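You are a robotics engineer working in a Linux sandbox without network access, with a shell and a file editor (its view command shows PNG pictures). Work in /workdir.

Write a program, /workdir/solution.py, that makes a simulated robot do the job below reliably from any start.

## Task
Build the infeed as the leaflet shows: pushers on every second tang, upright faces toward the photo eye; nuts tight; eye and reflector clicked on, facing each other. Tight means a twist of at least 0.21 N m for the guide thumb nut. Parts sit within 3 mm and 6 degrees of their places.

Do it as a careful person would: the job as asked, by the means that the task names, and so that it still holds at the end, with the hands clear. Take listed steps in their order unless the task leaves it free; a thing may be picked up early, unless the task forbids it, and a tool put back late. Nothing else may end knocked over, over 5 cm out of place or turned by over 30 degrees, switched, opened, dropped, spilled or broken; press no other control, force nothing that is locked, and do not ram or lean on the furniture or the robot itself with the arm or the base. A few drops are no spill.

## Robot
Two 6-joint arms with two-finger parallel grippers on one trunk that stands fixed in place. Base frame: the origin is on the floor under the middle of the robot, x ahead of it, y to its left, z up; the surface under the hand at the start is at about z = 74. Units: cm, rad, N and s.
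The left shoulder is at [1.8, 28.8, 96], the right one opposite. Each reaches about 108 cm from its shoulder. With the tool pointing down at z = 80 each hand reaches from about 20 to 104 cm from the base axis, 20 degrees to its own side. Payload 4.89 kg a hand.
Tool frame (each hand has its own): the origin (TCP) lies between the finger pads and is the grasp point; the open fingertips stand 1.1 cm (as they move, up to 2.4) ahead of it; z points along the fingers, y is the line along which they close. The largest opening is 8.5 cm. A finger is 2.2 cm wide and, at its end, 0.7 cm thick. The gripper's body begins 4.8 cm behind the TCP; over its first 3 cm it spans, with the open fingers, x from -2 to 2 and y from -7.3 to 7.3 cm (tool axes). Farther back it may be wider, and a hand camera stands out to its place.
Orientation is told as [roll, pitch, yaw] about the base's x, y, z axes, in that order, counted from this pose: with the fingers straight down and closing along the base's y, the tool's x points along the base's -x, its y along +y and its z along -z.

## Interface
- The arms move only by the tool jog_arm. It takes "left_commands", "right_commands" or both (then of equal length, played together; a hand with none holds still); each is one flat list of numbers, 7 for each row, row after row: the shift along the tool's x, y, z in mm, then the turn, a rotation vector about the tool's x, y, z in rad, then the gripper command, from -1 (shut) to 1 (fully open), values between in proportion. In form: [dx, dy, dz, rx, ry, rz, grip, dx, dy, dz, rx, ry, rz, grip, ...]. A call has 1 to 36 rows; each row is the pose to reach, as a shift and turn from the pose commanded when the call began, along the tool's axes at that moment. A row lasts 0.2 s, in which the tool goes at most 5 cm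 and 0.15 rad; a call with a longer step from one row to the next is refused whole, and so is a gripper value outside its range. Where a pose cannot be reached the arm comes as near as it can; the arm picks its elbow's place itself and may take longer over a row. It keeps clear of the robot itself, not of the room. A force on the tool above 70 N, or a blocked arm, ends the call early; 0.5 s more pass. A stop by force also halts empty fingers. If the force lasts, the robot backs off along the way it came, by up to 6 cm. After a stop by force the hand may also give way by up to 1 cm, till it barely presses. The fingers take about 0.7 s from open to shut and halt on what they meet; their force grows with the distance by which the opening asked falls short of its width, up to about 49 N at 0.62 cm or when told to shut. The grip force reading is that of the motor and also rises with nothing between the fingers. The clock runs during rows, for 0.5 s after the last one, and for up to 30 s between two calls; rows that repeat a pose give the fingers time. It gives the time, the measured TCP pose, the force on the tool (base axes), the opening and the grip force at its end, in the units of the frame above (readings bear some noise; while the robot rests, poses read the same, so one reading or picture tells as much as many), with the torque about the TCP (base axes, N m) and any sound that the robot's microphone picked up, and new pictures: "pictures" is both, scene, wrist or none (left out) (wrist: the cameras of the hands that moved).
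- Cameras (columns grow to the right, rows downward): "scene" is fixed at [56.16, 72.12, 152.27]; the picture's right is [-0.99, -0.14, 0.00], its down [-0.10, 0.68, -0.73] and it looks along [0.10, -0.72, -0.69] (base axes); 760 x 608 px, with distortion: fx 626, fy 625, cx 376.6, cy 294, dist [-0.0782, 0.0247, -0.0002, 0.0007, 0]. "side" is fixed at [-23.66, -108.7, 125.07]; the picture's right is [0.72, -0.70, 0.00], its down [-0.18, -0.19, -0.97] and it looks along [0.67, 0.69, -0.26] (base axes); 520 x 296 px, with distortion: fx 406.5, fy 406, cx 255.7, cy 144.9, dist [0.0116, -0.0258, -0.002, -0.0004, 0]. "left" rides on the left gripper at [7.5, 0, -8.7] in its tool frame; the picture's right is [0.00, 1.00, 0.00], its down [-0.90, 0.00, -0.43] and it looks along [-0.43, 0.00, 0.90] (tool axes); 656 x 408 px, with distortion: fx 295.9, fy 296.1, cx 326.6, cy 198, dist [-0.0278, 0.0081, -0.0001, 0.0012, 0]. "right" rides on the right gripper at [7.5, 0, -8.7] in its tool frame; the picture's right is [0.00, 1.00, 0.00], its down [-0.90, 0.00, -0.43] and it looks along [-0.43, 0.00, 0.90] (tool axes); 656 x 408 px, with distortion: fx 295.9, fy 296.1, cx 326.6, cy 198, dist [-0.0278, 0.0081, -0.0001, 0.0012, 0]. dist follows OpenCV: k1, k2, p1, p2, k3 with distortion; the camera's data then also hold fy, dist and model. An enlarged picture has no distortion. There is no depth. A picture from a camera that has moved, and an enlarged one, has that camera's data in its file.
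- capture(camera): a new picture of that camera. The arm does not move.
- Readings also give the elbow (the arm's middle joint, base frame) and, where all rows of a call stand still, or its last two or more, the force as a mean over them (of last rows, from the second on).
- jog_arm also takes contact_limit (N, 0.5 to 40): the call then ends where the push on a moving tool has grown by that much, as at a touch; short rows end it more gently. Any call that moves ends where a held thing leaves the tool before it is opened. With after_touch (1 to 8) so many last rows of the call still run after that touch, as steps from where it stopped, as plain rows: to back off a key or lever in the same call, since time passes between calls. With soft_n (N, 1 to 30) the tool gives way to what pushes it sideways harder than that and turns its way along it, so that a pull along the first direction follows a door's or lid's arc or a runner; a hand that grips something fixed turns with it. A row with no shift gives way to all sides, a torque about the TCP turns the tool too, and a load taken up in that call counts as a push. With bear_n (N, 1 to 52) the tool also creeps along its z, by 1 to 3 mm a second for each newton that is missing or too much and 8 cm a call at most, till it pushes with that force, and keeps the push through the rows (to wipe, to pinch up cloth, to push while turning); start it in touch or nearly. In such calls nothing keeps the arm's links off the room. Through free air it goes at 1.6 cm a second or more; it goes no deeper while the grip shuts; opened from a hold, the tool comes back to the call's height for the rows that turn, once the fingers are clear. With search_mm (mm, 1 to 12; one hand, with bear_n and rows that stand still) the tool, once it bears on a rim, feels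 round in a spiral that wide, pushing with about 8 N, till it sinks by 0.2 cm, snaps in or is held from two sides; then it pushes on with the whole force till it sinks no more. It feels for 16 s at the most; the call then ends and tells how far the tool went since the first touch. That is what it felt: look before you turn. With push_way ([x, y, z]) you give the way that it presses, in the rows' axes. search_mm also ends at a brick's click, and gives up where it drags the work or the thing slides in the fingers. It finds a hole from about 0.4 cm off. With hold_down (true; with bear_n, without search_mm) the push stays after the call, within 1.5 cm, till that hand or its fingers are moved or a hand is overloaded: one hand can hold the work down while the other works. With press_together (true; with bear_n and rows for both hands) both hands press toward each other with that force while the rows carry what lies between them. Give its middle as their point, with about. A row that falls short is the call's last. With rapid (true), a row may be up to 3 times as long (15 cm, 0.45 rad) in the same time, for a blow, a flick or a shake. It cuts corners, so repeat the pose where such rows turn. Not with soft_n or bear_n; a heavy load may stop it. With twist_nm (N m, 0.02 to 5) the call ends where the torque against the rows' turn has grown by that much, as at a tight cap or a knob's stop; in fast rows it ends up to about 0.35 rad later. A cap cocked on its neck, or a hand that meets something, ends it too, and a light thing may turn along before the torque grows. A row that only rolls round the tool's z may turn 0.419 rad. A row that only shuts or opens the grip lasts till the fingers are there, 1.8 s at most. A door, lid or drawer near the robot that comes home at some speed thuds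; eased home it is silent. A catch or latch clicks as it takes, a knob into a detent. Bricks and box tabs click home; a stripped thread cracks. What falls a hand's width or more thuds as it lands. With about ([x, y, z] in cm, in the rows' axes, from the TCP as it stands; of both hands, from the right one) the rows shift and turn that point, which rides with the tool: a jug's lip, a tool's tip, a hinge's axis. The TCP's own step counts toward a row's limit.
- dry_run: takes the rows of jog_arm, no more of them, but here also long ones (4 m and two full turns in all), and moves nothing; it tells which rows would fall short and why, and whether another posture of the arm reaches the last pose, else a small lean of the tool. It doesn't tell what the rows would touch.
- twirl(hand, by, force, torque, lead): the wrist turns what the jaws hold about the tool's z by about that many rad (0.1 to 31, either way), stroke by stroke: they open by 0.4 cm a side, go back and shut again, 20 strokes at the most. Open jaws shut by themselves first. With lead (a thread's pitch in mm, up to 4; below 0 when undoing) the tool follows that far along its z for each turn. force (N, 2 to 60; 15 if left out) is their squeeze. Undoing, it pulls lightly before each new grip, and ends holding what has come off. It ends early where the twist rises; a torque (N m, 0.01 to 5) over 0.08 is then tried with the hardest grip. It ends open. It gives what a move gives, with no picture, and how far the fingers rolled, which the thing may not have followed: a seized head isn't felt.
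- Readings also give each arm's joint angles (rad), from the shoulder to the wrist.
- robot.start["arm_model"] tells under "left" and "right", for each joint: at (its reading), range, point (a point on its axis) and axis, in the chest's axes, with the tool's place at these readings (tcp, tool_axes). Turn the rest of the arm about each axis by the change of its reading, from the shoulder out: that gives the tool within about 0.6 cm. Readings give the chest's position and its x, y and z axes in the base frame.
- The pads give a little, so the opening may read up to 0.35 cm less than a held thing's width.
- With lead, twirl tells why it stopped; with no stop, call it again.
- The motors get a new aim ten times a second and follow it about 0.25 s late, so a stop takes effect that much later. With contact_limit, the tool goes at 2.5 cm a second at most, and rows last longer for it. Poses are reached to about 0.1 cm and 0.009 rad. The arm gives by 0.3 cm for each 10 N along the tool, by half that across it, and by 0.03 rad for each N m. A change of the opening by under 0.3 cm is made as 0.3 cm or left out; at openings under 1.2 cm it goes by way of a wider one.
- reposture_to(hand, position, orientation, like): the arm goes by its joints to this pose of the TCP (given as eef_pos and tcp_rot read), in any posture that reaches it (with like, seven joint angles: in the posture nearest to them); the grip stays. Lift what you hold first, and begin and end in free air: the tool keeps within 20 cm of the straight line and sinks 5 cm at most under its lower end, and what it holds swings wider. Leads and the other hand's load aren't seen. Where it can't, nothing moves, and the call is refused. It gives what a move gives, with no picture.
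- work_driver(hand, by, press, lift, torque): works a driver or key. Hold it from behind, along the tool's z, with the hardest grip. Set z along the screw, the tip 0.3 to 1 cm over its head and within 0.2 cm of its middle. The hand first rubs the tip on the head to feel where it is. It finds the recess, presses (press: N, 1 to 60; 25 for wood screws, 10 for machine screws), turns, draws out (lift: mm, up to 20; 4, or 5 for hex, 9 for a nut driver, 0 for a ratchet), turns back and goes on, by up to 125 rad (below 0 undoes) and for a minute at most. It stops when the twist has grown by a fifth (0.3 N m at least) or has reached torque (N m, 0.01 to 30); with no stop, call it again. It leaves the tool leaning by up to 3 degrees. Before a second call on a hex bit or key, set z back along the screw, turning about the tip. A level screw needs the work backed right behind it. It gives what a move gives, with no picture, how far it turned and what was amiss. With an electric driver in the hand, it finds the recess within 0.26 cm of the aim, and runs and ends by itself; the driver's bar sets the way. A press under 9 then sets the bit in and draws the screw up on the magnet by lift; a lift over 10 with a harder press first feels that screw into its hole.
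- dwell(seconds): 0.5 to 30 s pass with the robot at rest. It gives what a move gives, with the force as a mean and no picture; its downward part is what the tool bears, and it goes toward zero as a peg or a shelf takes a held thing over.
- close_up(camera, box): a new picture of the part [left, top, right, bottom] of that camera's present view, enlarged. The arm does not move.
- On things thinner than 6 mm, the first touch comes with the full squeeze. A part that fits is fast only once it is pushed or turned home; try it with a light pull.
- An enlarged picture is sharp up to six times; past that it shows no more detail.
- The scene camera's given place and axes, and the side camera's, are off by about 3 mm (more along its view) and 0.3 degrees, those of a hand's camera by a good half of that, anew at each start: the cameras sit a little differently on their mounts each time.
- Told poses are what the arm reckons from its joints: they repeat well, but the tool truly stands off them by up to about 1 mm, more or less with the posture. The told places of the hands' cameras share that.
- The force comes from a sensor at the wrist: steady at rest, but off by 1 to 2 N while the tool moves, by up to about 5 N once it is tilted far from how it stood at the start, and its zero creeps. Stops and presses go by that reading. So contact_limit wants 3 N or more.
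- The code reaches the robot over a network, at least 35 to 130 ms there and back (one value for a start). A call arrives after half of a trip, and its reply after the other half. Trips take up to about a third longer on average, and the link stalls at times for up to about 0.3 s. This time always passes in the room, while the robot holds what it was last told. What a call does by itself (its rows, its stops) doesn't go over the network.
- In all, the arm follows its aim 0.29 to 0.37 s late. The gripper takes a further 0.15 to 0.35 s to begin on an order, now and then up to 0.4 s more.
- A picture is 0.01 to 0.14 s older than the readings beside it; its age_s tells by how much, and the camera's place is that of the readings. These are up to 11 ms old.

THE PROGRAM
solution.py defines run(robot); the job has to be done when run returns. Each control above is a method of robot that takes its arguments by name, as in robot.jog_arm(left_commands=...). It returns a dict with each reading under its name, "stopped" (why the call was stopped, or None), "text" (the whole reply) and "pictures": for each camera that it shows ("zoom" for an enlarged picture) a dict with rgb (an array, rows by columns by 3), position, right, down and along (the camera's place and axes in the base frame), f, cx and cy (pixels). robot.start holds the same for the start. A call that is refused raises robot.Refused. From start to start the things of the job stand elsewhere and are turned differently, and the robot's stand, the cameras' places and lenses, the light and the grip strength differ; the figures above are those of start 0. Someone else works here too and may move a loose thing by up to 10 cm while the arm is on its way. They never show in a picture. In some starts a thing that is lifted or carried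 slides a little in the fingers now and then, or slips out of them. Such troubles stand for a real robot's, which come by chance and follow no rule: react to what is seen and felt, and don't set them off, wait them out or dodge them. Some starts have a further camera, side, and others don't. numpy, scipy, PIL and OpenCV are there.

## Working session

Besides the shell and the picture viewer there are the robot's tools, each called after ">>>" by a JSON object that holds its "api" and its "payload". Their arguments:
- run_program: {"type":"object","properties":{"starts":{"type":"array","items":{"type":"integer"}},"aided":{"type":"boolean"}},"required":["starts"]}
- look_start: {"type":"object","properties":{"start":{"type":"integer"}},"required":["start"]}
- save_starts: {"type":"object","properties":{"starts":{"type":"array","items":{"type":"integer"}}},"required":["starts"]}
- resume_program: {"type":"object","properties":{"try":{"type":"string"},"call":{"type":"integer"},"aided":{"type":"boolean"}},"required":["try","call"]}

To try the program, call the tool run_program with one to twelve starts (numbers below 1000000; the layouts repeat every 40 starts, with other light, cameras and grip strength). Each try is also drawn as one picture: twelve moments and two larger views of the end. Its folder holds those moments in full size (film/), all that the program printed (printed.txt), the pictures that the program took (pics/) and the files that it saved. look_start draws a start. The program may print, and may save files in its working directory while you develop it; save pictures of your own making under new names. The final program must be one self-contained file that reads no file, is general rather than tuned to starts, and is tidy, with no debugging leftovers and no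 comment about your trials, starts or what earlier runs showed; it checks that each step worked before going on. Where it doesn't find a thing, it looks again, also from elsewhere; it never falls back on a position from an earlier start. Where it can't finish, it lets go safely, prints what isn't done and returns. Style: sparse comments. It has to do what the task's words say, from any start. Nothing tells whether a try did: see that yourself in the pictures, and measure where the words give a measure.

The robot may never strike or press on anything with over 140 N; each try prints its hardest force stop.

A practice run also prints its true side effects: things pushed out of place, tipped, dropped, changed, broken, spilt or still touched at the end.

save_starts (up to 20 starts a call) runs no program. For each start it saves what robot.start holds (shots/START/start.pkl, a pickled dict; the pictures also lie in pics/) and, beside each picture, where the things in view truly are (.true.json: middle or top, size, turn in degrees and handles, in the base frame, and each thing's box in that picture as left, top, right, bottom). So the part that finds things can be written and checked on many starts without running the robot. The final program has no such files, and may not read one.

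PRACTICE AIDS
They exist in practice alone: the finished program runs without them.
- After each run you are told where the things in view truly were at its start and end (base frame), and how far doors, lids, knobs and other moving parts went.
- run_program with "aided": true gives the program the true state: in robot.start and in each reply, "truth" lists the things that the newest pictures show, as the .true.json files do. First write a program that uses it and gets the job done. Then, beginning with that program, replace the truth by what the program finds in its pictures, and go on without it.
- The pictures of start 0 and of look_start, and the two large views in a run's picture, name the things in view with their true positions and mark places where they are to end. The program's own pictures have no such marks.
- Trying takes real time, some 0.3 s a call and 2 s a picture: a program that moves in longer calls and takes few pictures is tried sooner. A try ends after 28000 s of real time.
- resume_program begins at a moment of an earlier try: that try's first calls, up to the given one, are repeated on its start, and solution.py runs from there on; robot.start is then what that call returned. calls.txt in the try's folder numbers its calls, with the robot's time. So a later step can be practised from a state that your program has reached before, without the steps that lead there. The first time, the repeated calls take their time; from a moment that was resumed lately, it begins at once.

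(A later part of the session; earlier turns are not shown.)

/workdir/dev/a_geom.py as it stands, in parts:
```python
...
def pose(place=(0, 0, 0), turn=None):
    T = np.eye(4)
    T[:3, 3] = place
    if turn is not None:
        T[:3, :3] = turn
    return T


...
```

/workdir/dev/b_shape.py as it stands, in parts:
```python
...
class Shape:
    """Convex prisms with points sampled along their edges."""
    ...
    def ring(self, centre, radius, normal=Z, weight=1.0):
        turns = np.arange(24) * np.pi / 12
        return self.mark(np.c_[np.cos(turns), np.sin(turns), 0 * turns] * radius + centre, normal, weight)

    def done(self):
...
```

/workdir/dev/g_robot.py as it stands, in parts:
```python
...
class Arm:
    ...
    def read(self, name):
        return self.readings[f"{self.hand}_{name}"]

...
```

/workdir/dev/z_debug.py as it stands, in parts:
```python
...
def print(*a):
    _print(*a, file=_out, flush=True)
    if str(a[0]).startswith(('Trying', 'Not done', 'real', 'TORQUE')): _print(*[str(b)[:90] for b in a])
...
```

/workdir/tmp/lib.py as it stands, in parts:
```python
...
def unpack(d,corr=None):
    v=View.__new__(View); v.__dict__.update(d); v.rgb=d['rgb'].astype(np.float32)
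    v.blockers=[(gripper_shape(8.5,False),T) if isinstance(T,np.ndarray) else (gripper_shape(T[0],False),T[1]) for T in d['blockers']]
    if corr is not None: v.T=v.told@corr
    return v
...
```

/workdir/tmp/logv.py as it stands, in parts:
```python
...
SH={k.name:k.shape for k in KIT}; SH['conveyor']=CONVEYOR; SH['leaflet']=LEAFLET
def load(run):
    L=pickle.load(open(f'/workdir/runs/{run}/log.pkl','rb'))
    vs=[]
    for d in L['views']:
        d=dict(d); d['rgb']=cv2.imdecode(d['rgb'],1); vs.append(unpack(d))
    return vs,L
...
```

```bash
cd /workdir && cat dev/h_plan.py dev/z_debug.py; cat tmp/pr.sh tmp/tro.sh tmp/logv.py tmp/stat.py tmp/lib.py
```

```text
# ---------------------------------------------------------------- planning grasps

SAFE = TABLE + DECK + 6.2
STAGING_COST = 3.0
BENCH = Shape(1.0).box((-63.3, 66.7), (-26.8, 43), (-DECK - 3, -DECK), weight=0).done()
SURROUNDINGS = (Shape(1.0).box((-64, -33), (21.5, 43), (-DECK, 9.5 - DECK), weight=0)
                .box((-64, 67), (41, 50), (-DECK, 80), weight=0).done())


class Room:
    """Boxes round all that must not be hit."""

    def __init__(self, bodies):
        self.frames = np.concatenate([T @ shape.frames for shape, T in bodies])
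        self.halves = np.concatenate([shape.halves for shape, _ in bodies])
        self.extents = np.einsum("nij,nj->ni", np.abs(self.frames[:, :3, :3]), self.halves)

    def clearance(self, shape, T, enough=1.0):
        """A lower bound on the distance to a shape; negative where they overlap."""
        frames = T @ shape.frames
        extents = np.einsum("nij,nj->ni", np.abs(frames[:, :3, :3]), shape.halves)
        apart = self.frames[None, :, :3, 3] - frames[:, None, :3, 3]
        i, j = np.nonzero(np.all(np.abs(apart) < extents[:, None] + self.extents + enough, 2))
        if not len(i):
            return enough
        mine, theirs = frames[i, :3, :3].swapaxes(1, 2), self.frames[j, :3, :3].swapaxes(1, 2)
        crossed = unit(np.cross(mine[:, :, None], theirs[:, None]).reshape(-1, 9, 3))
        axes = np.concatenate([mine, theirs, crossed], 1)
        gaps = (np.abs(axes @ apart[i, j, :, None]) - np.abs(axes @ mine.swapaxes(1, 2)) @ shape.halves[i, :, None]
                - np.abs(axes @ theirs.swapaxes(1, 2)) @ self.halves[j, :, None])[..., 0]
        gaps[np.linalg.norm(axes, axis=2) < 0.9] = -np.inf
        return min(gaps.max(1).min(), enough)


class Grasps:
    """All poses of the tool, in a part's frame, that hold that sort of part."""

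    def __init__(self, kind):
        own, found = Room([(kind.shape, np.eye(4))]), []
        slight = [0, 4, -4, 8, -8, 13, -13, 18, -18, 24, -24, 30, -30, 38, -38]
        turns = np.radians(slight if kind.long else [*slight, *np.arange(45, 316, 7.5)])
        sizes = (0.9, 4, 7, 10, 12) if kind.long else (0.6,) if kind.turned else (0.6, 1.1)
        offsets = [0, *sizes, *-np.array(sizes)]
        spins = np.arange(12) * np.pi / 12 if kind.turned else [0]
        for rank, (closing, width, point, depth) in enumerate(kind.grips):
            for turn, offset, less in itertools.product(turns, offsets, (0, 0.3, 0.6)):
                along = rot(closing * turn) @ (-Z if abs(closing[2]) < 0.5 else X)
                across = np.cross(closing, along)
                tip = point + offset * (X if kind.long else across) + along * (depth - less)
                G = pose(tip - along * finger_reach(width), np.column_stack([across, closing, along]))
                shallow = less > 2 * abs(np.sin(turn)) + 0.35 * (not kind.long)
                if not shallow and own.clearance(gripper_shape(round(width + 0.3, 1)), G) > 0.05:
                    cost = 0.8 * rank + 1.5 * less + (0.3 if kind.long else 1.5) * abs(offset)
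                    found += [(pose(turn=rot(Z * spin)) @ G @ flip, width, cost, abs(offset) < 1 - 0.9 * kind.turned)
                              for spin in spins for flip in (np.eye(4), HALF_TURN)]
        self.frames, self.widths, self.costs, self.central = map(np.array, zip(*found))


GRASPS = {kind: Grasps(kind) for kind in KIT}


def backed(T, by):
    return shifted(T, -by * T[:3, 2])


class Stop:
    """A pose of a part at which an arm takes or leaves it, with the cost of each grasp there.

    At the edge of the arm's reach a long part may be held rolled about its length,
    and in a tight corner a small one may be taken askew.
    """

    def __init__(self, planner, T, final=False, slides=(np.zeros(3),), roll=0.0, skew=0.0):
        self.planner, self.T, self.final, self.slides, self.tried = planner, T, final, slides, {}
        self.twist = {"roll": roll, "skew": skew}
        kind, grasps = planner.kind, planner.grasps
        centre = pose(apply(T, kind.grips[0][2] if not final else kind.shape.middle * Z))
        turn = pose(2.2 * abs(roll) * Z, rot(T[:3, 0] * roll + Z * skew))
        self.held, self.slack = centre @ turn @ inv(centre) @ T, 1.8 * abs(skew)
        if final and kind is STRIP:
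            self.held[2, 3] += 1.25
        self.tools = self.held @ grasps.frames
        lean = np.arccos(np.clip(-self.tools[:, 2, 2], -1, 1))
        usable = np.abs(self.tools[:, 2, 1]) < 0.1 + abs(roll)
        usable &= (lean < (0.15 if kind.turned else 0.45)) & grasps.central if final else lean < 1.0
        self.costs = np.full((len(planner.arms), len(lean)), np.inf)
        for costs, arm in zip(self.costs, planner.arms):
            spare = np.minimum(*(arm.kin.spare(pose(up * Z) @ self.tools[usable]) for up in (0, 3)))
            cost = (6 if final else 2) * lean[usable] + 0.3 * np.maximum(2.5 - spare, 0) + 25 * abs(roll)
            costs[usable] = np.where(spare > 0.4, cost, np.inf)

    def access(self, i):
        """The extra cost, the opening and the level slide with which grasp i gets in and out here, if it does."""
        if i not in self.tried:
            self.tried[i] = self.find_access(self.tools[i], self.planner.grasps.widths[i])
        return self.tried[i]

    def find_access(self, tool, width):
        width += self.slack
        things, closed = self.planner.things, gripper_shape(round(width, 1))
        if self.planner.bench.clearance(closed, tool) < 0.12 or things.clearance(closed, tool) < 0.2:
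            return None
        choices = []
        for extra in (1.6, 1.0, 0.6):
            room = min(things.clearance(gripper_shape(round(width + extra, 1)), backed(tool, by))
                       for by in (0, 1, 2.5, 5, 8))
            choices.append((min(room, extra / 2), width + extra))
            if room >= extra / 2:
                break
        margin, opening = max(choices)
        for slide in self.slides if margin > 0.08 else ():
            if all(things.clearance(closed, shifted(tool, slide + up * Z)) > 0.1 for up in (0.3, 1.5, 3, 6)):
                return 3 * max(0.6 - margin, 0) + 0.3 * np.linalg.norm(slide), opening, slide
        return None


class Move:
    """One arm carrying one part from one stop to another."""

    def __init__(self, planner, arm, index, pick, place, cost):
        self.arm, self.part, self.index, self.pick, self.place, self.cost = arm, planner.part, index, pick, place, cost
        self.width, self.grasp = planner.grasps.widths[index], planner.grasps.frames[index]
        _, self.opening, self.slide = pick.access(index)
        _, self.release, _ = place.access(index)
        self.H = None


class Planner:
    """Finds the cheapest way to bring a part to one of its places, by way of the bench if need be."""

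    def __init__(self, scene, arms, part, goals=(), bodies=None):
        self.scene, self.arms, self.part, self.kind = scene, arms, part, part.kind
        self.grasps = GRASPS[self.kind]
        self.things = Room((bodies or scene.bodies(part)) + [(SURROUNDINGS, scene.conveyor)])
        self.bench = Room([(BENCH, scene.conveyor)])
        self.pick = Stop(self, part.T, slides=self.slides(part.T))
        twins = [pose(turn=rot(Z * k * np.pi / 2)) for k in range(4)] if self.kind.turned else self.kind.twins
        rolls = (0, 0.06, -0.06, 0.12, -0.12) if self.kind.long else (0,)
        self.goals = [Stop(self, goal @ twin, True, roll=roll) for goal in goals for twin in twins for roll in rolls]

    def slides(self, T):
        """Level shifts after which a part lying at T can be lifted."""
        def room(way, up):
            return self.things.clearance(self.kind.shape, shifted(T, way + up * Z))

        start = min(room(0, 0.3), 0.15) - 0.02
        ways = [np.zeros(3)] + [rot(Z * k * np.pi / 4)[0] * length for length in (0.6, 1.2, 2, 3) for k in range(8)]
        free = (way for way in ways if all(room(way * t, 0.3) > start for t in (0.3, 0.6))
                and all(room(way, up) > 0.1 for up in np.arange(0.3, 7, 0.8)))
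        return list(itertools.islice(free, 4)) or ways[:1]

    def cheapest(self, pick, places, bound=np.inf):
        least = np.array([self.grasps.costs + pick.costs + place.costs for place in places])
        best = None
        for index in np.argsort(least, axis=None)[:np.sum(least < bound)]:
            p, a, i = np.unravel_index(index, least.shape)
            if least[p, a, i] >= bound:
                break
            if pick.access(i) and places[p].access(i):
                cost = least[p, a, i] + pick.access(i)[0] + places[p].access(i)[0]
                if cost < bound:
                    best, bound = Move(self, self.arms[a], i, pick, places[p], cost), cost
        return best

    def direct(self):
        return self.cheapest(self.pick, self.goals)

    def renewed(self, move):
        """The same move for the scene as it is known now, if it still works."""
        pick = Stop(self, self.part.T, slides=self.pick.slides, **move.pick.twist)
        place = Stop(self, move.place.T, move.place.final, **move.place.twist)
        spoilt = not place.final and self.things.clearance(self.kind.shape, place.T) < 0.5
        if not spoilt and move.arm.kin.spare(pick.tools[move.index]) > 0.1 and all(
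                stop.access(move.index) for stop in (pick, place)):
            return Move(self, move.arm, move.index, pick, place, move.cost)
        return None

    def spots(self):
        """Places on the bench to set the part down, the roomiest and nearest first."""
        places = apply(self.scene.conveyor, grid_of(np.arange(-45, 46, 3.0), np.arange(-22, 15, 3.0), [-DECK]))
        post = Shape(1.0).box((-1, 1), (-1, 1), (0.1, 4), weight=0).done()
        room = np.array([self.things.clearance(post, pose(place), 8.0) for place in places])
        reach = np.array([[np.linalg.norm((place - arm.kin.base)[:2]) for arm in self.arms] for place in places])
        costs = 0.15 * (8 - room) + 0.1 * np.maximum(reach.max(1) - 86, 0) + 0.01 * np.abs(places[:, 1] - self.part.T[1, 3])
        return [(costs[k], places[k]) for k in np.argsort(costs) if room[k] > 2]

    def rests_at(self, spot, turns):
        """The stops at a spot on the bench that leave the part so many turns from upright, with their costs."""
        downs = [down for down, count in self.kind.rests if count == turns]
        for down, yaw in itertools.product(downs, np.arange(12) * np.pi / 6):
            T = self.kind.lying(down, spot, yaw)
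            room = self.things.clearance(self.kind.shape, T, 2.5)
            if room > 1 and self.scene.on_bench(apply(T, self.kind.shape.corners), 1.0).all():
                yield 0.5 * (2.5 - room), Stop(self, T)

    def staged(self, pick, turns):
        """A move to the bench from where the part can be built in, or else be stood up."""
        if not self.cheapest(pick, [pick]):
            return None
        best, bound, since = None, np.inf, 0
        for extra, spot in self.spots()[:60 if self.kind.long else 20]:
            onward = [stop for _, stop in self.rests_at(spot, turns - 1)] if turns else self.goals
            for cost, between in self.rests_at(spot, turns) if onward else ():
                cost += extra + STAGING_COST
                first = self.cheapest(pick, [between], bound - cost)
                second = first and self.cheapest(between, onward, bound - cost - first.cost)
                if second:
                    first.cost += cost + second.cost
                    best, bound = first, first.cost
            since += best is not None
            if since > (12 if self.kind.long else 5):
                break
        return best

    def best(self):
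        move = self.direct()
        if move and move.cost < STAGING_COST:
            return move
        move = min(filter(None, [move, self.staged(self.pick, 0)]), key=lambda move: move.cost, default=None)
        if not move and self.kind.rest(self.part.T)[1]:
            move = self.staged(self.pick, 1)
        for angle in (0.12, -0.12, 0.22, -0.22, 0.33, -0.33, 0.5, -0.5) if self.kind not in (STRIP, NUT) else ():
            if not move:
                twist = {"roll" if self.kind is GUIDE else "skew": angle}
                move = self.staged(Stop(self, self.part.T, slides=self.pick.slides, **twist),
                                   min(self.kind.rest(self.part.T)[1], 1))
        return move


def places_for(kind, conveyor):
    if kind is PUSHER:
        local = [pose((k * TANG_PITCH, 0, -0.22)) for k in (-3, -1, 1, 3)]
    elif kind in (STRIP, GUIDE):
        local = [side @ pose((0, -STUD[1], 1.19 * (kind is GUIDE))) for side in (HALF_TURN, np.eye(4))]
    elif kind is NUT:
        local = [pose((i * STUD[0], j * STUD[1], 1.56)) for i, j in SIGNS]
    else:
        side = 1 if kind is EYE else -1
        local = [pose((PEG[0], side * PEG[1], 1.26), rot(-side * Z * np.pi / 2))]
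    return [conveyor @ T for T in local]




# ================= dev-only hooks
import pickle, time, os
np.set_printoptions(precision=2, suppress=True, linewidth=200)
_out = open('log.txt', 'w'); _print = print
def print(*a):
    _print(*a, file=_out, flush=True)
    if str(a[0]).startswith(('Trying', 'Not done', 'real', 'TORQUE')): _print(*[str(b)[:90] for b in a])
LOG = {"views": [], "n": 0}
def _pack(v):
    d = dict(v.__dict__); d['rgb'] = cv2.imencode('.png', d['rgb'].astype(np.uint8))[1]; d['blockers'] = [(getattr(v, 'gap', 8.5), T) for _, T in v.blockers]; return d
_view = Arm.view
def view(self, *a, **k):
    v = _view(self, *a, **k); LOG['n'] += 1; v.id = len(LOG['views']); v.gap = round(min(self.gap, OPEN), 1); v.hand = self.hand
    LOG['views'].append(v); return v
Arm.view = view
_call = Arm.call
def call(self, control, aim=None, **k):
    r = _call(self, control, aim, **k); LOG['n'] += 1
    extra = [l for l in r['text'].split('\n') if not l.startswith(('left_', 'right_', 'time_s', 'chest')) and l.strip()]
    opts = {a: b for a, b in k.items() if not a.endswith('commands')}
    if r['stopped'] or control != 'jog_arm' or 'bear_n' in k or any('sound' in l.lower() for l in extra):
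        print(f"   #{LOG['n']} {control} {opts} tcp {self.tool[:3, 3]} F {np.array(self.read('force'))} gap {self.gap} stopped={r['stopped']!r} {' | '.join(extra)[:420]}")
    return r
Arm.call = call
_grip = Arm.grip
def grip(self, o):
    _grip(self, o); print(f"   #{LOG['n']} grip {o:.1f} -> gap {self.gap} {self.read('finger_force')} F {np.array(self.read('force'))}")
Arm.grip = grip
_fit = fit
FITS = []
def fit(views, shape, T, freedom, others=(), frame=None):
    r = _fit(views, shape, T, freedom, others, frame)
    import sys
    who = sys._getframe(1).f_code.co_name
    if who == 'settle': who = sys._getframe(2).f_code.co_name
    if who not in ('observe', 'find_small', 'find_long', 'find_nuts', '<listcomp>', 'calibrate', 'find_conveyor', 'find_leaflet') and not who.startswith('find_'):
        F = pose(apply(T, shape.middle)) if frame is None else frame
        D = inv(F) @ r[0] @ inv(T) @ F
        name = next((k.name for k in KIT if k.shape is shape), 'conveyor')
        print(f"     fit {who} {name} v{[v.id for v in views]} d{D[:3, 3]} r{np.degrees(rotvec(D)).round(1)} s{r[1]:.2f} n{r[2]}")
        FITS.append((who, name, [v.id for v in views], T, r[0], r[1], frame, [(next((k.name for k in KIT if k.shape is s), 'conveyor' if s is CONVEYOR else 'leaflet'), U) for s, U in others]))
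    return r
_carry = Job.carry_out
def carry_out(self, m):
    lean = lambda T: int(round(np.degrees(np.arccos(min(-T[2, 2], 1)))))
    print(f"#{LOG['n']} t{time.time() - LOG['t0']:.0f} MOVE {m.part.kind.name} {m.arm.hand} {m.part.middle} s{m.part.score:.2f} -> {m.place.T[:3, 3]} {'final' if m.place.final else 'staging'} w{m.width} open{m.opening:.1f} lean {lean(m.pick.tools[m.index])},{lean(m.place.tools[m.index])} slide {m.slide} cost {m.cost:.1f}")
    LOG.setdefault('states', {})[LOG['n']] = _state(self)
    return _carry(self, m)
Job.carry_out = carry_out
def _state(job):
    P = lambda ps: [(p.kind.name, p.T, p.score) for p in ps]
    s = job.scene
    return dict(conveyor=s.conveyor, leaflet=s.leaflet, bench=s.bench, loose=P(s.loose), built=P(s.built), corr=[a.correction for a in job.arms], mount=[a.mount for a in job.arms], aim=[a.aim for a in job.arms], opening=[a.opening for a in job.arms], busy=[a in job.busy for a in job.arms])
_run = run
def run(robot):
    LOG['t0'] = time.time()
    try:
        _run(robot)
    finally:
        print('real time', round(time.time() - LOG['t0']), 'cpu', round(time.process_time()))
        pickle.dump({'views': [_pack(v) for v in LOG['views']], 'fits': FITS, 'states': LOG.get('states')}, open('log.pkl', 'wb'))
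_recover = Job.recover
def recover(self, move):
    import PIL.Image
    p, = move.arm.robot.capture(camera='scene')['pictures'].values(); LOG['n'] += 1
    PIL.Image.fromarray(p['rgb']).save(f"trouble_{LOG['n']}.png")
    print(f"   #{LOG['n']} RECOVER tcp {move.arm.tool[:3, 3]} conveyor {self.scene.conveyor[:3, 3]}")
    return _recover(self, move)
Job.recover = recover
_screw = Job.screw_down
def screw_down(self, arm):
    _screw(self, arm)
    if 'torque' not in LOG:
        LOG['torque'] = 1; t0 = arm.read('ft_torque')[2]; arm.grip(0); out = []; y0 = yaw_and_lean(arm.tool)[0]; base = arm.aim
        for k in range(1, 12):
            arm.move(base @ pose(turn=rot(Z * 0.012 * k)), hold=2); tq = arm.read('ft_torque')[2] - t0
            out.append(f"{wrap(y0 - yaw_and_lean(arm.tool)[0]):.3f}:{tq:.2f}")
            if abs(tq) > 0.4: break
        print('TORQUE', *out)
Job.screw_down = screw_down
#!/bin/bash
# compact print of a run's log
sed -E -e 's/(left|right) joints allow a turn about the tool.s z of: \[[^]]*\]//' -e 's/stopped=.stopped in row ([0-9]+) \((left|right) hand\): the force on the tool changed by as much as was asked.*/TOUCH row \1/' -e "s/'push_way': \[[^]]*\]//" -e 's/([0-9]\.[0-9]{2})[0-9]{4,}/\1/g' /workdir/runs/$1/log.txt
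#!/bin/bash
# moves that had a trouble, in full
/workdir/tmp/pr.sh $1 | awk '/MOVE/{if(t)printf "%s",b; b="";t=0} {b=b $0 "\n"} /Trying|Not done|Trace/{t=1} END{if(t)printf "%s",b}' | sed -E 's/; the commanded pose.*//; s/ slide \[0. 0. 0.\]//; s/ +/ /g' | grep -v "twirl\|^LEFT\|TORQUE" | cut -c1-${2:-190}
exec(open('/workdir/tmp/lib.py').read())
SH={k.name:k.shape for k in KIT}; SH['conveyor']=CONVEYOR; SH['leaflet']=LEAFLET
def load(run):
    L=pickle.load(open(f'/workdir/runs/{run}/log.pkl','rb'))
    vs=[]
    for d in L['views']:
        d=dict(d); d['rgb']=cv2.imdecode(d['rgb'],1); vs.append(unpack(d))
    return vs,L
if __name__=='__main__':
    vs,L=load(sys.argv[1]); ims=[]
    cols=int(sys.argv[2]); scale=float(sys.argv[3])
    for a in sys.argv[4:]:
        raw=a.endswith('r'); i=int(a.rstrip('r'))
        fs={}
        for f in L['fits']:
            if i in f[2] and (f[1] not in fs or f[5]>fs[f[1]][5]+0.04): fs[f[1]]=f
        im=draw(vs[i],[] if raw else [(SH[n],f[4]) for n,f in fs.items()])
        cv2.putText(im,str(i),(3,18),0,0.6,(0,255,255),2); ims.append(im)
    tile(ims,cols,'/workdir/tmp/a.png',scale=scale)
import re,sys,glob,collections,numpy as np,os
d=collections.defaultdict(list)
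for pat in sys.argv[1:]:
  for r in glob.glob(f'/workdir/runs/{pat}'):
    f=r+'/log.txt' if os.path.exists(r+'/log.txt') else r+'/printed.txt'
    prev=None
    for l in open(f):
        m=re.match(r'\s+fit (\w+) (.*?) v(\[.*?\]) d\[(.*?)\] r\[(.*?)\] s([\d.]+) n(\d+)',l)
        if m:
            key=(m[1],m[2]); 
            if prev==(key,m[3]): key=(m[1]+'2',m[2])
            prev=((m[1],m[2]),m[3]); d[key].append(float(m[6]))
for k,v in sorted(d.items()):
    v=np.sort(v); print(k,len(v),'low',v[:7],'med',np.median(v).round(2))
import glob,pickle,sys,time,json,os
sys.path.insert(0,'/workdir/tmp')
exec(''.join(open(f).read() for f in sorted(glob.glob('/workdir/dev/[a-i]_*.py'))))
from tile import tile
np.set_printoptions(precision=2,suppress=True,linewidth=170)
def draw(view,bodies):
    im=view.rgb[:,:,::-1].astype(np.uint8).copy()
    for shape,T in bodies:
        g=Edges(view,shape,T,0.1,[b for b in bodies if b[1] is not T])
        if g.count:
            for p in g.start: cv2.circle(im,tuple(np.rint(p*8).astype(int)),3,(255,0,255),-1,cv2.LINE_AA,3)
    return im
NAMES={'chain pusher':PUSHER,'wear strip':STRIP,'side guide':GUIDE,'guide thumb nut':NUT,'photo eye':EYE,'reflector':REFLECTOR}
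def compare(scene,things):
    out=[]; used=set()
    for t in things:
        k=NAMES.get(t['name'])
        if not k: continue
        c=[p for p in scene.loose if p.kind is k and np.linalg.norm(p.middle[:2]-t['centre'][:2])<1.5]
        if not c: out.append(f"MISS {k.name} {t['centre'][:2]}"); continue
        p=c[0]; used.add(id(p)); e=np.linalg.norm(p.middle-t['centre'])
        ax=p.T[:3,0] if k not in (EYE,REFLECTOR) else (p.T[:3,0] if k is EYE else p.T[:3,1])
        a=np.degrees(heading(ax))-t['yaw']+(90 if k is EYE else 0)
        m={PUSHER:360,GUIDE:360,STRIP:180,NUT:1e-9}.get(k,180); a=(a+m/2)%m-m/2
        if e>0.7 or abs(a)>10 or (k not in(EYE,REFLECTOR) and p.T[2,2]<.99): out.append(f"BAD {k.name} {t['centre'][:2]} e{e:.1f} a{a:.0f} s{p.score:.2f} up{p.T[2,2]:.1f}")
    out+=[f'EXTRA {p.kind.name} {p.middle[:2].round(0)} s{p.score:.2f}' for p in scene.loose if id(p) not in used]
    return out
def unpack(d,corr=None):
    v=View.__new__(View); v.__dict__.update(d); v.rgb=d['rgb'].astype(np.float32)
    v.blockers=[(gripper_shape(8.5,False),T) if isinstance(T,np.ndarray) else (gripper_shape(T[0],False),T[1]) for T in d['blockers']]
    if corr is not None: v.T=v.told@corr
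    return v
def survey(st,run='009'):
    d=pickle.load(open(f'/workdir/runs/{run}_start{st}/data.pkl','rb'))
    views=[unpack(p,d['cal'][h][1]) for h in HANDS for p in d['survey'][h]]
    near=[unpack(l[0],d['cal'][h][1]) for h in HANDS for l in d['cal'][h][0]]
    return views,near,d['cal']['left'][2]
```

```bash
cd /workdir && tmp/tro.sh 012_start10 | grep -v reconsider | head -60; ls runs/012_start10 runs/012_start25; tmp/pr.sh 012_start10 | tail -30 | cut -c1-200 | grep -v reconsider
```

```text
#263 t3082 MOVE thumb nut right [98.8 -7.03 75.59] s1.00 -> [61.93 -7.33 74. ] staging w2.8 open4.4 lean 24,24 cost 4.7
 fit inspect thumb nut v[98, 99] d[0.07 0.03 0. ] r[0. 0. 0.] s0.85 n192
 fit take thumb nut v[100] d[-0.01 -0.05 0. ] r[0. 0. 0.] s0.10 n114
Trying again: the thumb nut is not between the fingers
 #271 RECOVER tcp [98.3 -7.44 78.38] conveyor [83.95 1.63 78.4 ]
 #273 grip 5.0 -> gap 5.03 0.1 F [-0.5 -1.2 -0.5]
#322 t3273 MOVE photo eye right [ 66.07 -46.08 75.18] s1.11 -> [ 62.08 -22.24 74. ] staging w3.6 open5.2 lean 45,45 cost 7.6
 fit inspect photo eye v[124, 125] d[0.01 0.04 0. ] r[ 0. -0. -0.1] s0.80 n326
 fit take photo eye v[126] d[0.02 0.03 0. ] r[ 0. 0. -0.9] s0.65 n110
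 #331 grip 0.0 -> gap 3.6 50.5 F [-0.3 0.5 0.3]
 #334 jog_arm {} tcp [ 61.84 -22.94 89.98] F [-0.7 -1. 0.1] gap 0.0 stopped='stopped in row 15 (right hand): the held thing left the tool
Trying again: the right arm was stopped on its way: stopped in row 15 (right hand): the held thing left the tool
 #335 RECOVER tcp [ 61.84 -22.94 89.98] conveyor [83.95 1.63 78.4 ]
 #337 grip 0.6 -> gap 0.61 0.0 F [-0.8 -0.7 0. ]
runs/012_start10:
calls.txt
film
film.png
log.pkl
log.txt
pics
printed.txt
solution.py
trouble_271.png
trouble_335.png

runs/012_start25:
calls.txt
film
film.png
log.txt
pics
printed.txt
solution.py
trouble_38.png
trouble_50.png
     fit take reflector v[149] d[0.01 0.   0.  ] r[0.  0.  0.1] s0.90 n122
   #413 grip 0.0 -> gap 2.41 50.5 F [-0.9 -0.6  0.5]
     fit sight_in_hand reflector v[150] d[-0.03  0.    0.  ] r[-0.  0. -0.] s0.87 n62
     fit sight_in_hand reflector v[151] d[-0.03 -0.   -0.  ] r[-0.  0. -0.] s0.87 n62
     fit seen_conveyor conveyor v[152] d[0.03 0.01 0.04] r[0. 0. 0.] s0.76 n266
LEFT 0.12
   #422 jog_arm {'bear_n': 48, } tcp [ 80.03 -14.53  83.44] F [-13.2  -3.7  47.3] gap 2.41 stopped=None  | heard: snap
LEFT -0.05
   #423 grip 4.0 -> gap 4.08 0.1 F [-0.9  0.   0.3]
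     fit seen_conveyor conveyor v[153] d[ 0.06  0.01 -0.04] r[0. 0. 0.] s0.67 n376
     fit check_place reflector v[154] d[-0.    0.03  0.14] r[0. 0. 0.] s0.91 n120
real time 3493 cpu 295
```

```bash
cd /workdir && tmp/tro.sh 012_start25 | grep -v reconsider | head -60; free -m; nproc; cat /sys/fs/cgroup/memory.max 2>/dev/null
```

```text
#33 t76 MOVE thumb nut left [96.81 5.62 75.59] s0.89 -> [67.01 1.72 74. ] staging w2.8 open4.4 lean 18,18 cost 6.0
 fit inspect thumb nut v[18, 19] d[0.06 0.01 0. ] r[0. 0. 0.] s0.54 n192
Trying again: the thumb nut is no longer where it was
 #38 RECOVER tcp [94.38 5.63 86.1 ] conveyor [89.01 1.69 78.4 ]
 #40 grip 8.5 -> gap 8.53 0.0 F [-0.9 0.1 -0.7]
#43 t96 MOVE thumb nut left [96.77 5.7 75.59] s0.86 -> [67.01 1.72 74. ] staging w2.8 open4.4 lean 18,18 cost 6.0
 fit inspect thumb nut v[21, 22] d[ 0.01 -0.07 0. ] r[0. 0. 0.] s0.69 n176
 fit take thumb nut v[23] d[-0.28 0.25 0. ] r[0. 0. 0.] s0.18 n44
Trying again: the thumb nut is not between the fingers
 #50 RECOVER tcp [96.77 5.63 78.55] conveyor [89.01 1.69 78.4 ]
 #52 grip 5.0 -> gap 5.04 0.0 F [-0.9 0.6 -0.1]
               total        used        free      shared  buff/cache   available
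Mem:            3984         293        3755          13         120        3691
Swap:              0           0           0
2
```

```bash
cd /workdir && python tmp/logv.py 012_start10 3 0.8 98r 100r 101r 102r 103r 104r; cat runs/012_start10/printed.txt | cut -c1-300 | head -30
```

```text
TORQUE 0.011:0.20 0.023:0.17 0.035:0.15 0.045:0.36 0.058:0.19 0.068:0.18 0.080:0.40 0.091:0.28 0.101:0.21 0.113:0.24 0.127:0.35
Trying again: the thumb nut is not between the fingers
Trying again: the right arm was stopped on its way: stopped in row 15 (right hand): the held thing left 
real time 3493 cpu 295
```

View /workdir/tmp/a.png

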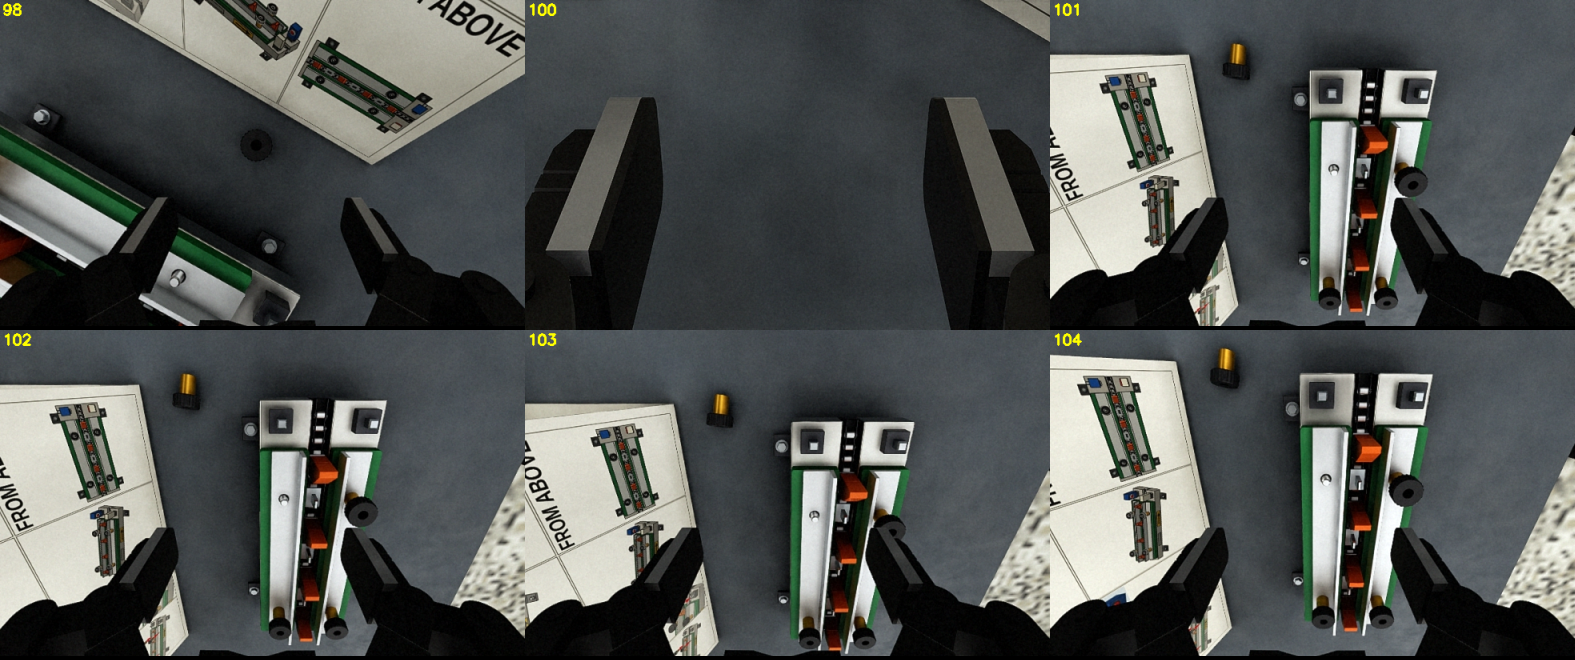

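```bash
cd /workdir && for r in runs/01[12]_*; do echo "== $r: $(grep -c MOVE $r/log.txt) moves"; grep -E "MOVE|Trying|held thing" $r/log.txt | grep -B1 -E "Trying|held thing" | grep -v "^--" | sed -E 's/ +/ /g; s/slide.*//; s/stopped=.stopped//' | cut -c1-150; done
```

```text
== runs/011_start0:  moves
== runs/011_start13:  moves
== runs/011_start5:  moves
== runs/011_start6:  moves
== runs/012_start1: 16 moves
== runs/012_start10: 19 moves
#263 t3082 MOVE thumb nut right [98.8 -7.03 75.59] s1.00 -> [61.93 -7.33 74. ] staging w2.8 open4.4 lean 24,24 
Trying again: the thumb nut is not between the fingers
#322 t3273 MOVE photo eye right [ 66.07 -46.08 75.18] s1.11 -> [ 62.08 -22.24 74. ] staging w3.6 open5.2 lean 45,45 
 #334 jog_arm {} tcp [ 61.84 -22.94 89.98] F [-0.7 -1. 0.1] gap 0.0  in row 15 (right hand): the held thing left the tool; the commanded pose is now t
Trying again: the right arm was stopped on its way: stopped in row 15 (right hand): the held thing left the tool; the commanded pose is now the measur
== runs/012_start11: 5 moves
== runs/012_start16: 23 moves
#113 t200 MOVE wear strip left [70.17 42.45 74.59] s1.15 -> [82.47 1.66 78.4 ] final w4.8 open6.4 lean 0,0 
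 #121 jog_arm {'contact_limit': 15} tcp [70.24 42.4 78.47] F [ 0.2 0.4 -0.8] gap 3.56  in row 5 (left hand): the held thing left the tool; the command
Trying again: the wear strip did not come up freely
#182 t353 MOVE side guide right [101.7 -33.26 75.03] s1.02 -> [ 62.73 -22.34 74. ] staging w0.4 open2.0 lean 7,0 
 #190 jog_arm {} tcp [ 96.51 -32.63 88.92] F [-0.3 -0.1 0.1] gap 0.0  in row 6 (right hand): the held thing left the tool; the commanded pose is now t
Trying again: the right arm was stopped on its way: stopped in row 6 (right hand): the held thing left the tool; the commanded pose is now the measure
#209 t404 MOVE side guide left [ 62.97 -22.34 75.03] s0.98 -> [82.47 1.66 79.59] final w0.4 open2.0 lean 0,0 
 #217 jog_arm {'contact_limit': 15} tcp [ 61.57 -22.5 80.2 ] F [ 0.7 -0.1 -0.3] gap 0.0  in row 5 (left hand): the held thing left the tool; the comma
Trying again: the side guide did not come up freely
#300 t928 MOVE thumb nut right [ 89.89 -19.53 75.59] s1.12 -> [75.47 -6.84 79.96] final w2.8 open4.4 lean 0,0 
Trying again: the thumb nut is not between the fingers
#371 t3577 MOVE photo eye right [ 56.97 -25.35 75.18] s1.15 -> [ 57.14 -22.25 74. ] staging w3.6 open5.2 lean 45,45 
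 #381 jog_arm {} tcp [ 56.93 -27.33 88.3 ] F [-0.2 0.1 -0.4] gap 0.48  in row 5 (right hand): the held thing left the tool; the commanded pose is now 
Trying again: the right arm was stopped on its way: stopped in row 5 (right hand): the held thing left the tool; the commanded pose is now the measure
== runs/012_start17: 11 moves
== runs/012_start19: 6 moves
== runs/012_start2: 18 moves
== runs/012_start25: 10 moves
#33 t76 MOVE thumb nut left [96.81 5.62 75.59] s0.89 -> [67.01 1.72 74. ] staging w2.8 open4.4 lean 18,18 
Trying again: the thumb nut is no longer where it was
#43 t96 MOVE thumb nut left [96.77 5.7 75.59] s0.86 -> [67.01 1.72 74. ] staging w2.8 open4.4 lean 18,18 
Trying again: the thumb nut is not between the fingers
== runs/012_start27: 21 moves
#216 t460 MOVE thumb nut left [87.96 19.19 75.59] s1.05 -> [82.53 13.15 79.96] final w2.8 open4.4 lean 0,0 
Trying again: the thumb nut is no longer where it was
== runs/012_start7: 18 moves
#228 t633 MOVE thumb nut right [70.57 -7.49 75.59] s1.01 -> [75.44 10.16 79.96] final w2.8 open4.4 lean 0,0 
Trying again: the thumb nut has slid between the fingers
== runs/012_start8: 7 moves
== runs/012_start9: 13 moves
#110 t202 MOVE wear strip left [83.43 29.72 74.59] s0.96 -> [82.51 1.68 78.4 ] final w4.8 open6.4 lean 0,0 
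Trying again: the fingers met something on the way to the wear stripgrep: runs/011_start0/log.txt: No such file or directory
grep: runs/011_start0/log.txt: No such file or directory
grep: runs/011_start13/log.txt: No such file or directory
grep: runs/011_start13/log.txt: No such file or directory
grep: runs/011_start5/log.txt: No such file or directory
grep: runs/011_start5/log.txt: No such file or directory
grep: runs/011_start6/log.txt: No such file or directory
grep: runs/011_start6/log.txt: No such file or directory
```

```bash
cd /workdir && python tmp/stat.py '012_*' | grep -v reconsider; grep -h -B3 "no longer where\|has slid" runs/012_start27/log.txt runs/012_start7/log.txt | grep -v reconsider | cut -c1-170; grep -h "inspect thumb" runs/012_start27/log.txt | cut -c1-120
```

```text
('check_place', 'photo eye') 6 low [0.76 0.77 0.78 0.79 0.8  0.8 ] med 0.78
('check_place', 'pusher') 48 low [0.83 0.84 0.84 0.84 0.84 0.85 0.85] med 0.89
('check_place', 'reflector') 6 low [0.86 0.87 0.89 0.9  0.91 0.91] med 0.9
('check_place', 'side guide') 17 low [0.68 0.7  0.8  0.8  0.81 0.81 0.82] med 0.82
('check_place', 'thumb nut') 25 low [0.7  0.7  0.71 0.74 0.75 0.75 0.75] med 0.78
('check_place', 'wear strip') 21 low [0.77 0.79 0.81 0.82 0.86 0.87 0.87] med 0.89
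('inspect', 'photo eye') 17 low [0.58 0.73 0.75 0.76 0.77 0.77 0.77] med 0.8
('inspect', 'pusher') 52 low [0.69 0.74 0.76 0.78 0.78 0.78 0.79] med 0.84
('inspect', 'reflector') 13 low [0.86 0.86 0.88 0.89 0.89 0.89 0.89] med 0.89
('inspect', 'side guide') 24 low [0.77 0.78 0.79 0.8  0.81 0.81 0.81] med 0.86
('inspect', 'thumb nut') 32 low [0.54 0.55 0.61 0.62 0.64 0.67 0.69] med 0.73
('inspect', 'wear strip') 29 low [0.67 0.68 0.69 0.69 0.7  0.7  0.71] med 0.78
('seen_conveyor', 'conveyor') 251 low [0.65 0.67 0.68 0.68 0.68 0.69 0.69] med 0.79
('sight_in_hand', 'photo eye') 12 low [0.68 0.68 0.71 0.72 0.72 0.72 0.73] med 0.72
('sight_in_hand', 'pusher') 96 low [0.63 0.67 0.68 0.7  0.7  0.71 0.72] med 0.81
('sight_in_hand', 'reflector') 12 low [0.8  0.83 0.84 0.85 0.86 0.87 0.87] med 0.87
('sight_in_hand', 'side guide') 38 low [0.7  0.74 0.76 0.76 0.76 0.78 0.78] med 0.81
('sight_in_hand', 'thumb nut') 55 low [0.57 0.58 0.6  0.61 0.63 0.63 0.64] med 0.69
('sight_in_hand', 'wear strip') 45 low [0.42 0.42 0.61 0.64 0.67 0.7  0.72] med 0.78
('sight_in_hand2', 'photo eye') 2 low [0.8  0.81] med 0.8
('sight_in_hand2', 'pusher') 4 low [0.78 0.79 0.81 0.83] med 0.8
('sight_in_hand2', 'side guide') 36 low [0.77 0.77 0.77 0.78 0.79 0.8  0.81] med 0.83
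('sight_in_hand2', 'thumb nut') 38 low [0.61 0.63 0.64 0.65 0.66 0.67 0.68] med 0.71
('sight_in_hand2', 'wear strip') 43 low [0.7  0.73 0.73 0.74 0.75 0.76 0.76] med 0.81
('take', 'photo eye') 16 low [0.65 0.72 0.74 0.74 0.75 0.76 0.79] med 0.8
('take', 'pusher') 50 low [0.78 0.79 0.8  0.82 0.83 0.83 0.83] med 0.86
('take', 'reflector') 13 low [0.75 0.78 0.78 0.79 0.79 0.83 0.87] med 0.87
('take', 'side guide') 24 low [0.74 0.76 0.77 0.77 0.78 0.78 0.78] med 0.8
('take', 'thumb nut') 30 low [0.02 0.1  0.18 0.66 0.7  0.71 0.72] med 0.76
('take', 'wear strip') 27 low [0.77 0.77 0.81 0.81 0.81 0.82 0.83] med 0.85
Trying again: the thumb nut is no longer where it was
--
   #235 grip 0.0 -> gap 2.81 49.4 F [-0.1 -0.5  0. ]
     fit sight_in_hand thumb nut v[87] d[-0.06  0.05 -0.  ] r[-0.  0.  0.] s0.57 n104
     fit sight_in_hand thumb nut v[87] d[-0.15  0.06  0.15] r[-0.  -0.2  0. ] s0.61 n102
Trying again: the thumb nut has slid between the fingers
     fit inspect thumb nut v[81, 82] d[0.1  0.17 0.  ] r[0. 0. 0.] s0.55 n310
     fit inspect thumb nut v[84, 85] d[0.05 0.01 0.  ] r[0. 0. 0.] s0.61 n310
     fit inspect thumb nut v[92, 93] d[-0.04 -0.03  0.  ] r[0. 0. 0.] s0.72 n312
     fit inspect thumb nut v[100, 101] d[-0.04  0.09  0.  ] r[0. 0. 0.] s0.76 n324
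     fit inspect thumb nut v[108, 109] d[0.05 0.04 0.  ] r[0. 0. 0.] s0.72 n320
```

```bash
cd /workdir && python tmp/logv.py 012_start27 3 0.8 82r 82 86r 87r 87 88 && cp tmp/a.png tmp/b.png && python tmp/logv.py 012_start7 3 0.8 85r 86r 87r 85 86 87
```

```text
(no output)
```

View /workdir/tmp/b.png

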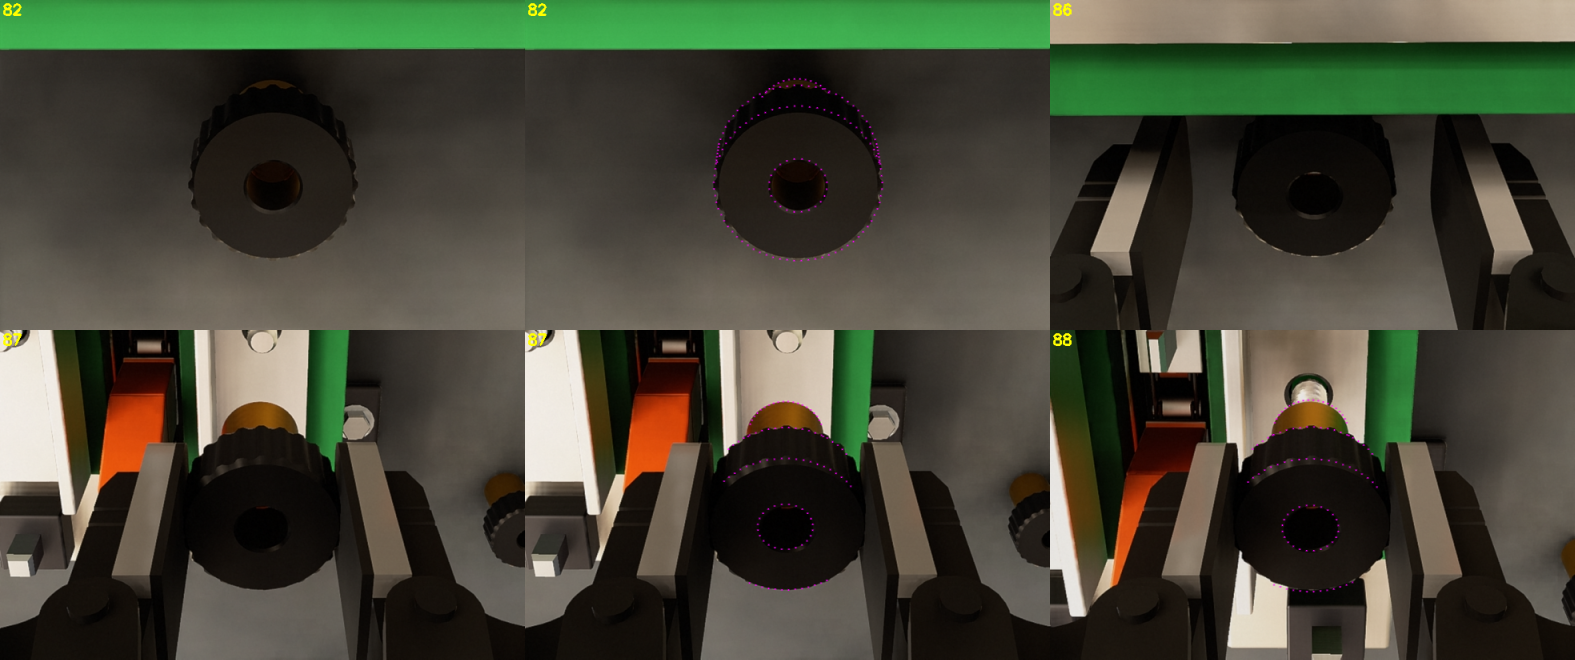

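```bash
cd /workdir && cat > tmp/nutfit.py <<'E'
import sys; sys.argv=['x']; __name__='m'
exec(open('/workdir/tmp/logv.py').read())
cv2.setNumThreads(1)
cases=[]
for run in ['012_start27','012_start7','012_start1','012_start10','012_start16','012_start2']:
    vs,L=load(run); seen=set()
    for who,name,ids,T0,T,s,frame,others in L['fits']:
        if name=='thumb nut' and who in('inspect','take','sight_in_hand','check_place') and s>0.45 and tuple(ids) not in seen:
            seen.add(tuple(ids)); cases.append((who,[vs[ids[-1]]],T,frame,[(SH[n],U) for n,U in others]))
    del vs
cases=cases[::2]
pickle.dump([(w,[{**v.__dict__,'rgb':v.rgb.astype(np.uint8),'blockers':[(v.gap,b[1]) for b in v.blockers]} for v in vv],T,f,[(next(k for k in SH if SH[k] is s),U) for s,U in o]) for w,vv,T,f,o in cases],open('/workdir/tmp/nutcases.pkl','wb'))
print(len(cases))
E
python tmp/nutfit.py; cat > tmp/nutfit2.py <<'E'
import sys; sys.argv=['x']; __name__='m'
exec(open('/workdir/tmp/logv.py').read())
cases=[(w,[unpack(d) for d in vv],T,f,[(SH[n],U) for n,U in o]) for w,vv,T,f,o in pickle.load(open('/workdir/tmp/nutcases.pkl','rb'))]
def make(r1,r2,zb,zc,rs,rh,zt,w=0.5):
    return Shape(0.15).rod(0,0,r2,(zb,zc),weight=w).rod(0,0,rs,(0,zb)).rod(0,0,r1,(zc,zt),open_foot=True).ring((0,0,zt),rh).done()
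def ev(shape,show=False):
    r={}
    for w,vv,T,f,o in cases:
        U,s,n=fit(vv,shape,T,(0.08,0.08,0.15*(w=='check_place'),0,0,0),o,f); r.setdefault(w,[]).append((s,*(inv(f if f is not None else pose(T[:3,3]))@U@inv(T)@(f if f is not None else pose(T[:3,3])))[:3,3]))
    if show:
        for w in r: a=np.array(r[w]); print(w,np.sort(a[:,0])[:4],a.mean(0).round(3))
    return np.mean([x[0] for v in r.values() for x in v])
print(ev(NUT.shape,True))
p=np.array([1.3,1.39,2.15,3.06,0.79,0.48,3.18]); best=ev(make(*p),True)
for it,st in enumerate((0.04,0.02,0.02)):
    for k in range(7):
        for sg in (1,-1):
            q=p.copy(); q[k]+=sg*st; e=ev(make(*q))
            if e>best+0.001: best,p=e,q; break
    print(p,best,flush=True)
ev(make(*p),True)
E
time python tmp/nutfit2.py
```

```text
61
inspect [0.68 0.68 0.7  0.7 ] [0.73 0.   0.   0.  ]
take [0.66 0.73 0.76 0.76] [ 0.76  0.   -0.    0.  ]
sight_in_hand [0.57 0.59 0.63 0.65] [ 0.68  0.   -0.   -0.  ]
check_place [0.7  0.75 0.75 0.77] [ 0.77 -0.   -0.    0.02]
0.725793822351222
inspect [0.72 0.73 0.75 0.75] [0.76 0.01 0.01 0.  ]
take [0.75 0.76 0.78 0.78] [0.8  0.03 0.   0.  ]
sight_in_hand [0.56 0.61 0.63 0.67] [ 0.73 -0.03 -0.   -0.  ]
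check_place [0.62 0.69 0.71 0.73] [ 0.74 -0.01  0.01  0.2 ]
[1.3  1.39 2.11 3.1  0.79 0.48 3.22] 0.7770728610810248
[1.32 1.39 2.11 3.1  0.79 0.48 3.2 ] 0.7833851598942313
[1.32 1.39 2.11 3.1  0.79 0.48 3.2 ] 0.7833851598942313
inspect [0.75 0.75 0.76 0.76] [0.78 0.01 0.01 0.  ]
take [0.75 0.8  0.81 0.82] [0.83 0.02 0.   0.  ]
sight_in_hand [0.59 0.64 0.69 0.71] [ 0.77 -0.02  0.   -0.  ]
check_place [0.66 0.72 0.73 0.74] [ 0.76 -0.    0.    0.11]
real	0m41.853s
user	0m41.431s
sys	0m0.128s
```

```bash
cd /workdir && grep -hE "inspect (photo|refl)" runs/012_start10/log.txt runs/012_start16/log.txt | cut -c1-100; for r in runs/012_*; do grep -E -A1 "twirl.*stopped='" $r/log.txt | grep LEFT | awk '{printf "%.2f ", $2}'; done; echo; grep -h twirl runs/012_start1/log.txt | head -3 | cut -c1-700; grep -c ConvexHull dev/*.py
```

```text
     fit inspect photo eye v[124, 125] d[0.01 0.04 0.  ] r[ 0.  -0.  -0.1] s0.80 n326
     fit inspect photo eye v[128, 129] d[-0.06  0.03  0.  ] r[ 0.  -0.  -0.8] s0.58 n262
     fit inspect photo eye v[130, 131] d[0.01 0.02 0.  ] r[-0. -0. -0.] s0.80 n262
     fit inspect photo eye v[133, 134] d[0.02 0.03 0.  ] r[ 0.   0.  -0.3] s0.77 n323
     fit inspect reflector v[141, 142] d[-0.    0.03  0.  ] r[ 0.  -0.   0.9] s0.89 n314
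     fit inspect reflector v[144, 145] d[0.06 0.02 0.  ] r[-0.   0.   0.2] s0.90 n360
     fit inspect reflector v[147, 148] d[ 0.03 -0.06  0.  ] r[0.  0.  0.3] s0.91 n272
     fit inspect photo eye v[121, 122] d[ 0.08 -0.01  0.  ] r[-0.   0.   0.4] s0.86 n266
     fit inspect photo eye v[124, 125] d[-0.01  0.07  0.  ] r[-0.  -0.   0.8] s0.80 n324
     fit inspect photo eye v[128, 129] d[0.02 0.06 0.  ] r[-0.   0.   0.4] s0.81 n324
     fit inspect photo eye v[131, 132] d[ 0.04 -0.    0.  ] r[0.  0.  1.1] s0.77 n294
     fit inspect reflector v[139, 140] d[-0.07  0.01  0.  ] r[ 0.   0.  -0.3] s0.86 n360
     fit inspect reflector v[142, 143] d[-0.04 -0.01  0.  ] r[ 0.   0.  -0.8] s0.90 n241
0.18 0.19 0.35 0.40 0.36 0.46 0.34 -0.05 0.37 0.30 0.47 0.21 0.53 0.75 0.18 0.05 -0.02 0.36 0.22 
   #197 twirl {'hand': 'right', 'by': 31, 'force': 20, 'torque': 0.35, 'lead': 1.25} tcp [75.49 10.18 84.77] F [-1.5 -0.3  0.5] gap 4.16 stopped=None fingers rolled: 19.373 | strokes: 7
   #198 twirl {'hand': 'right', 'by': 31, 'force': 20, 'torque': 0.35, 'lead': 1.25} tcp [75.5  10.16 84.53] F [-1.3 -0.2  1. ] gap 4.16 stopped=None fingers rolled: 15.708 | strokes: 6
   #199 twirl {'hand': 'right', 'by': 31, 'force': 20, 'torque': 0.35, 'lead': 1.25} tcp [75.5  10.16 84.46] F [-2.   0.6  0.4] gap 4.16 stopped='the twist at the wrist rose to the torque asked for' fingers rolled: 2.339 | strokes: 3 | stopped: the twist at the wrist rose to the torque asked for
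dev/a_geom.py:1
dev/b_shape.py:0
dev/base0.py:0
dev/c_parts.py:0
dev/d_kin.py:0
dev/e_fit.py:0
dev/f_scene.py:0
dev/g_robot.py:0
dev/h_plan.py:0
dev/i_task.py:0
dev/x_explore.py:0
dev/x_torque.py:0
dev/z_debug.py:0
```

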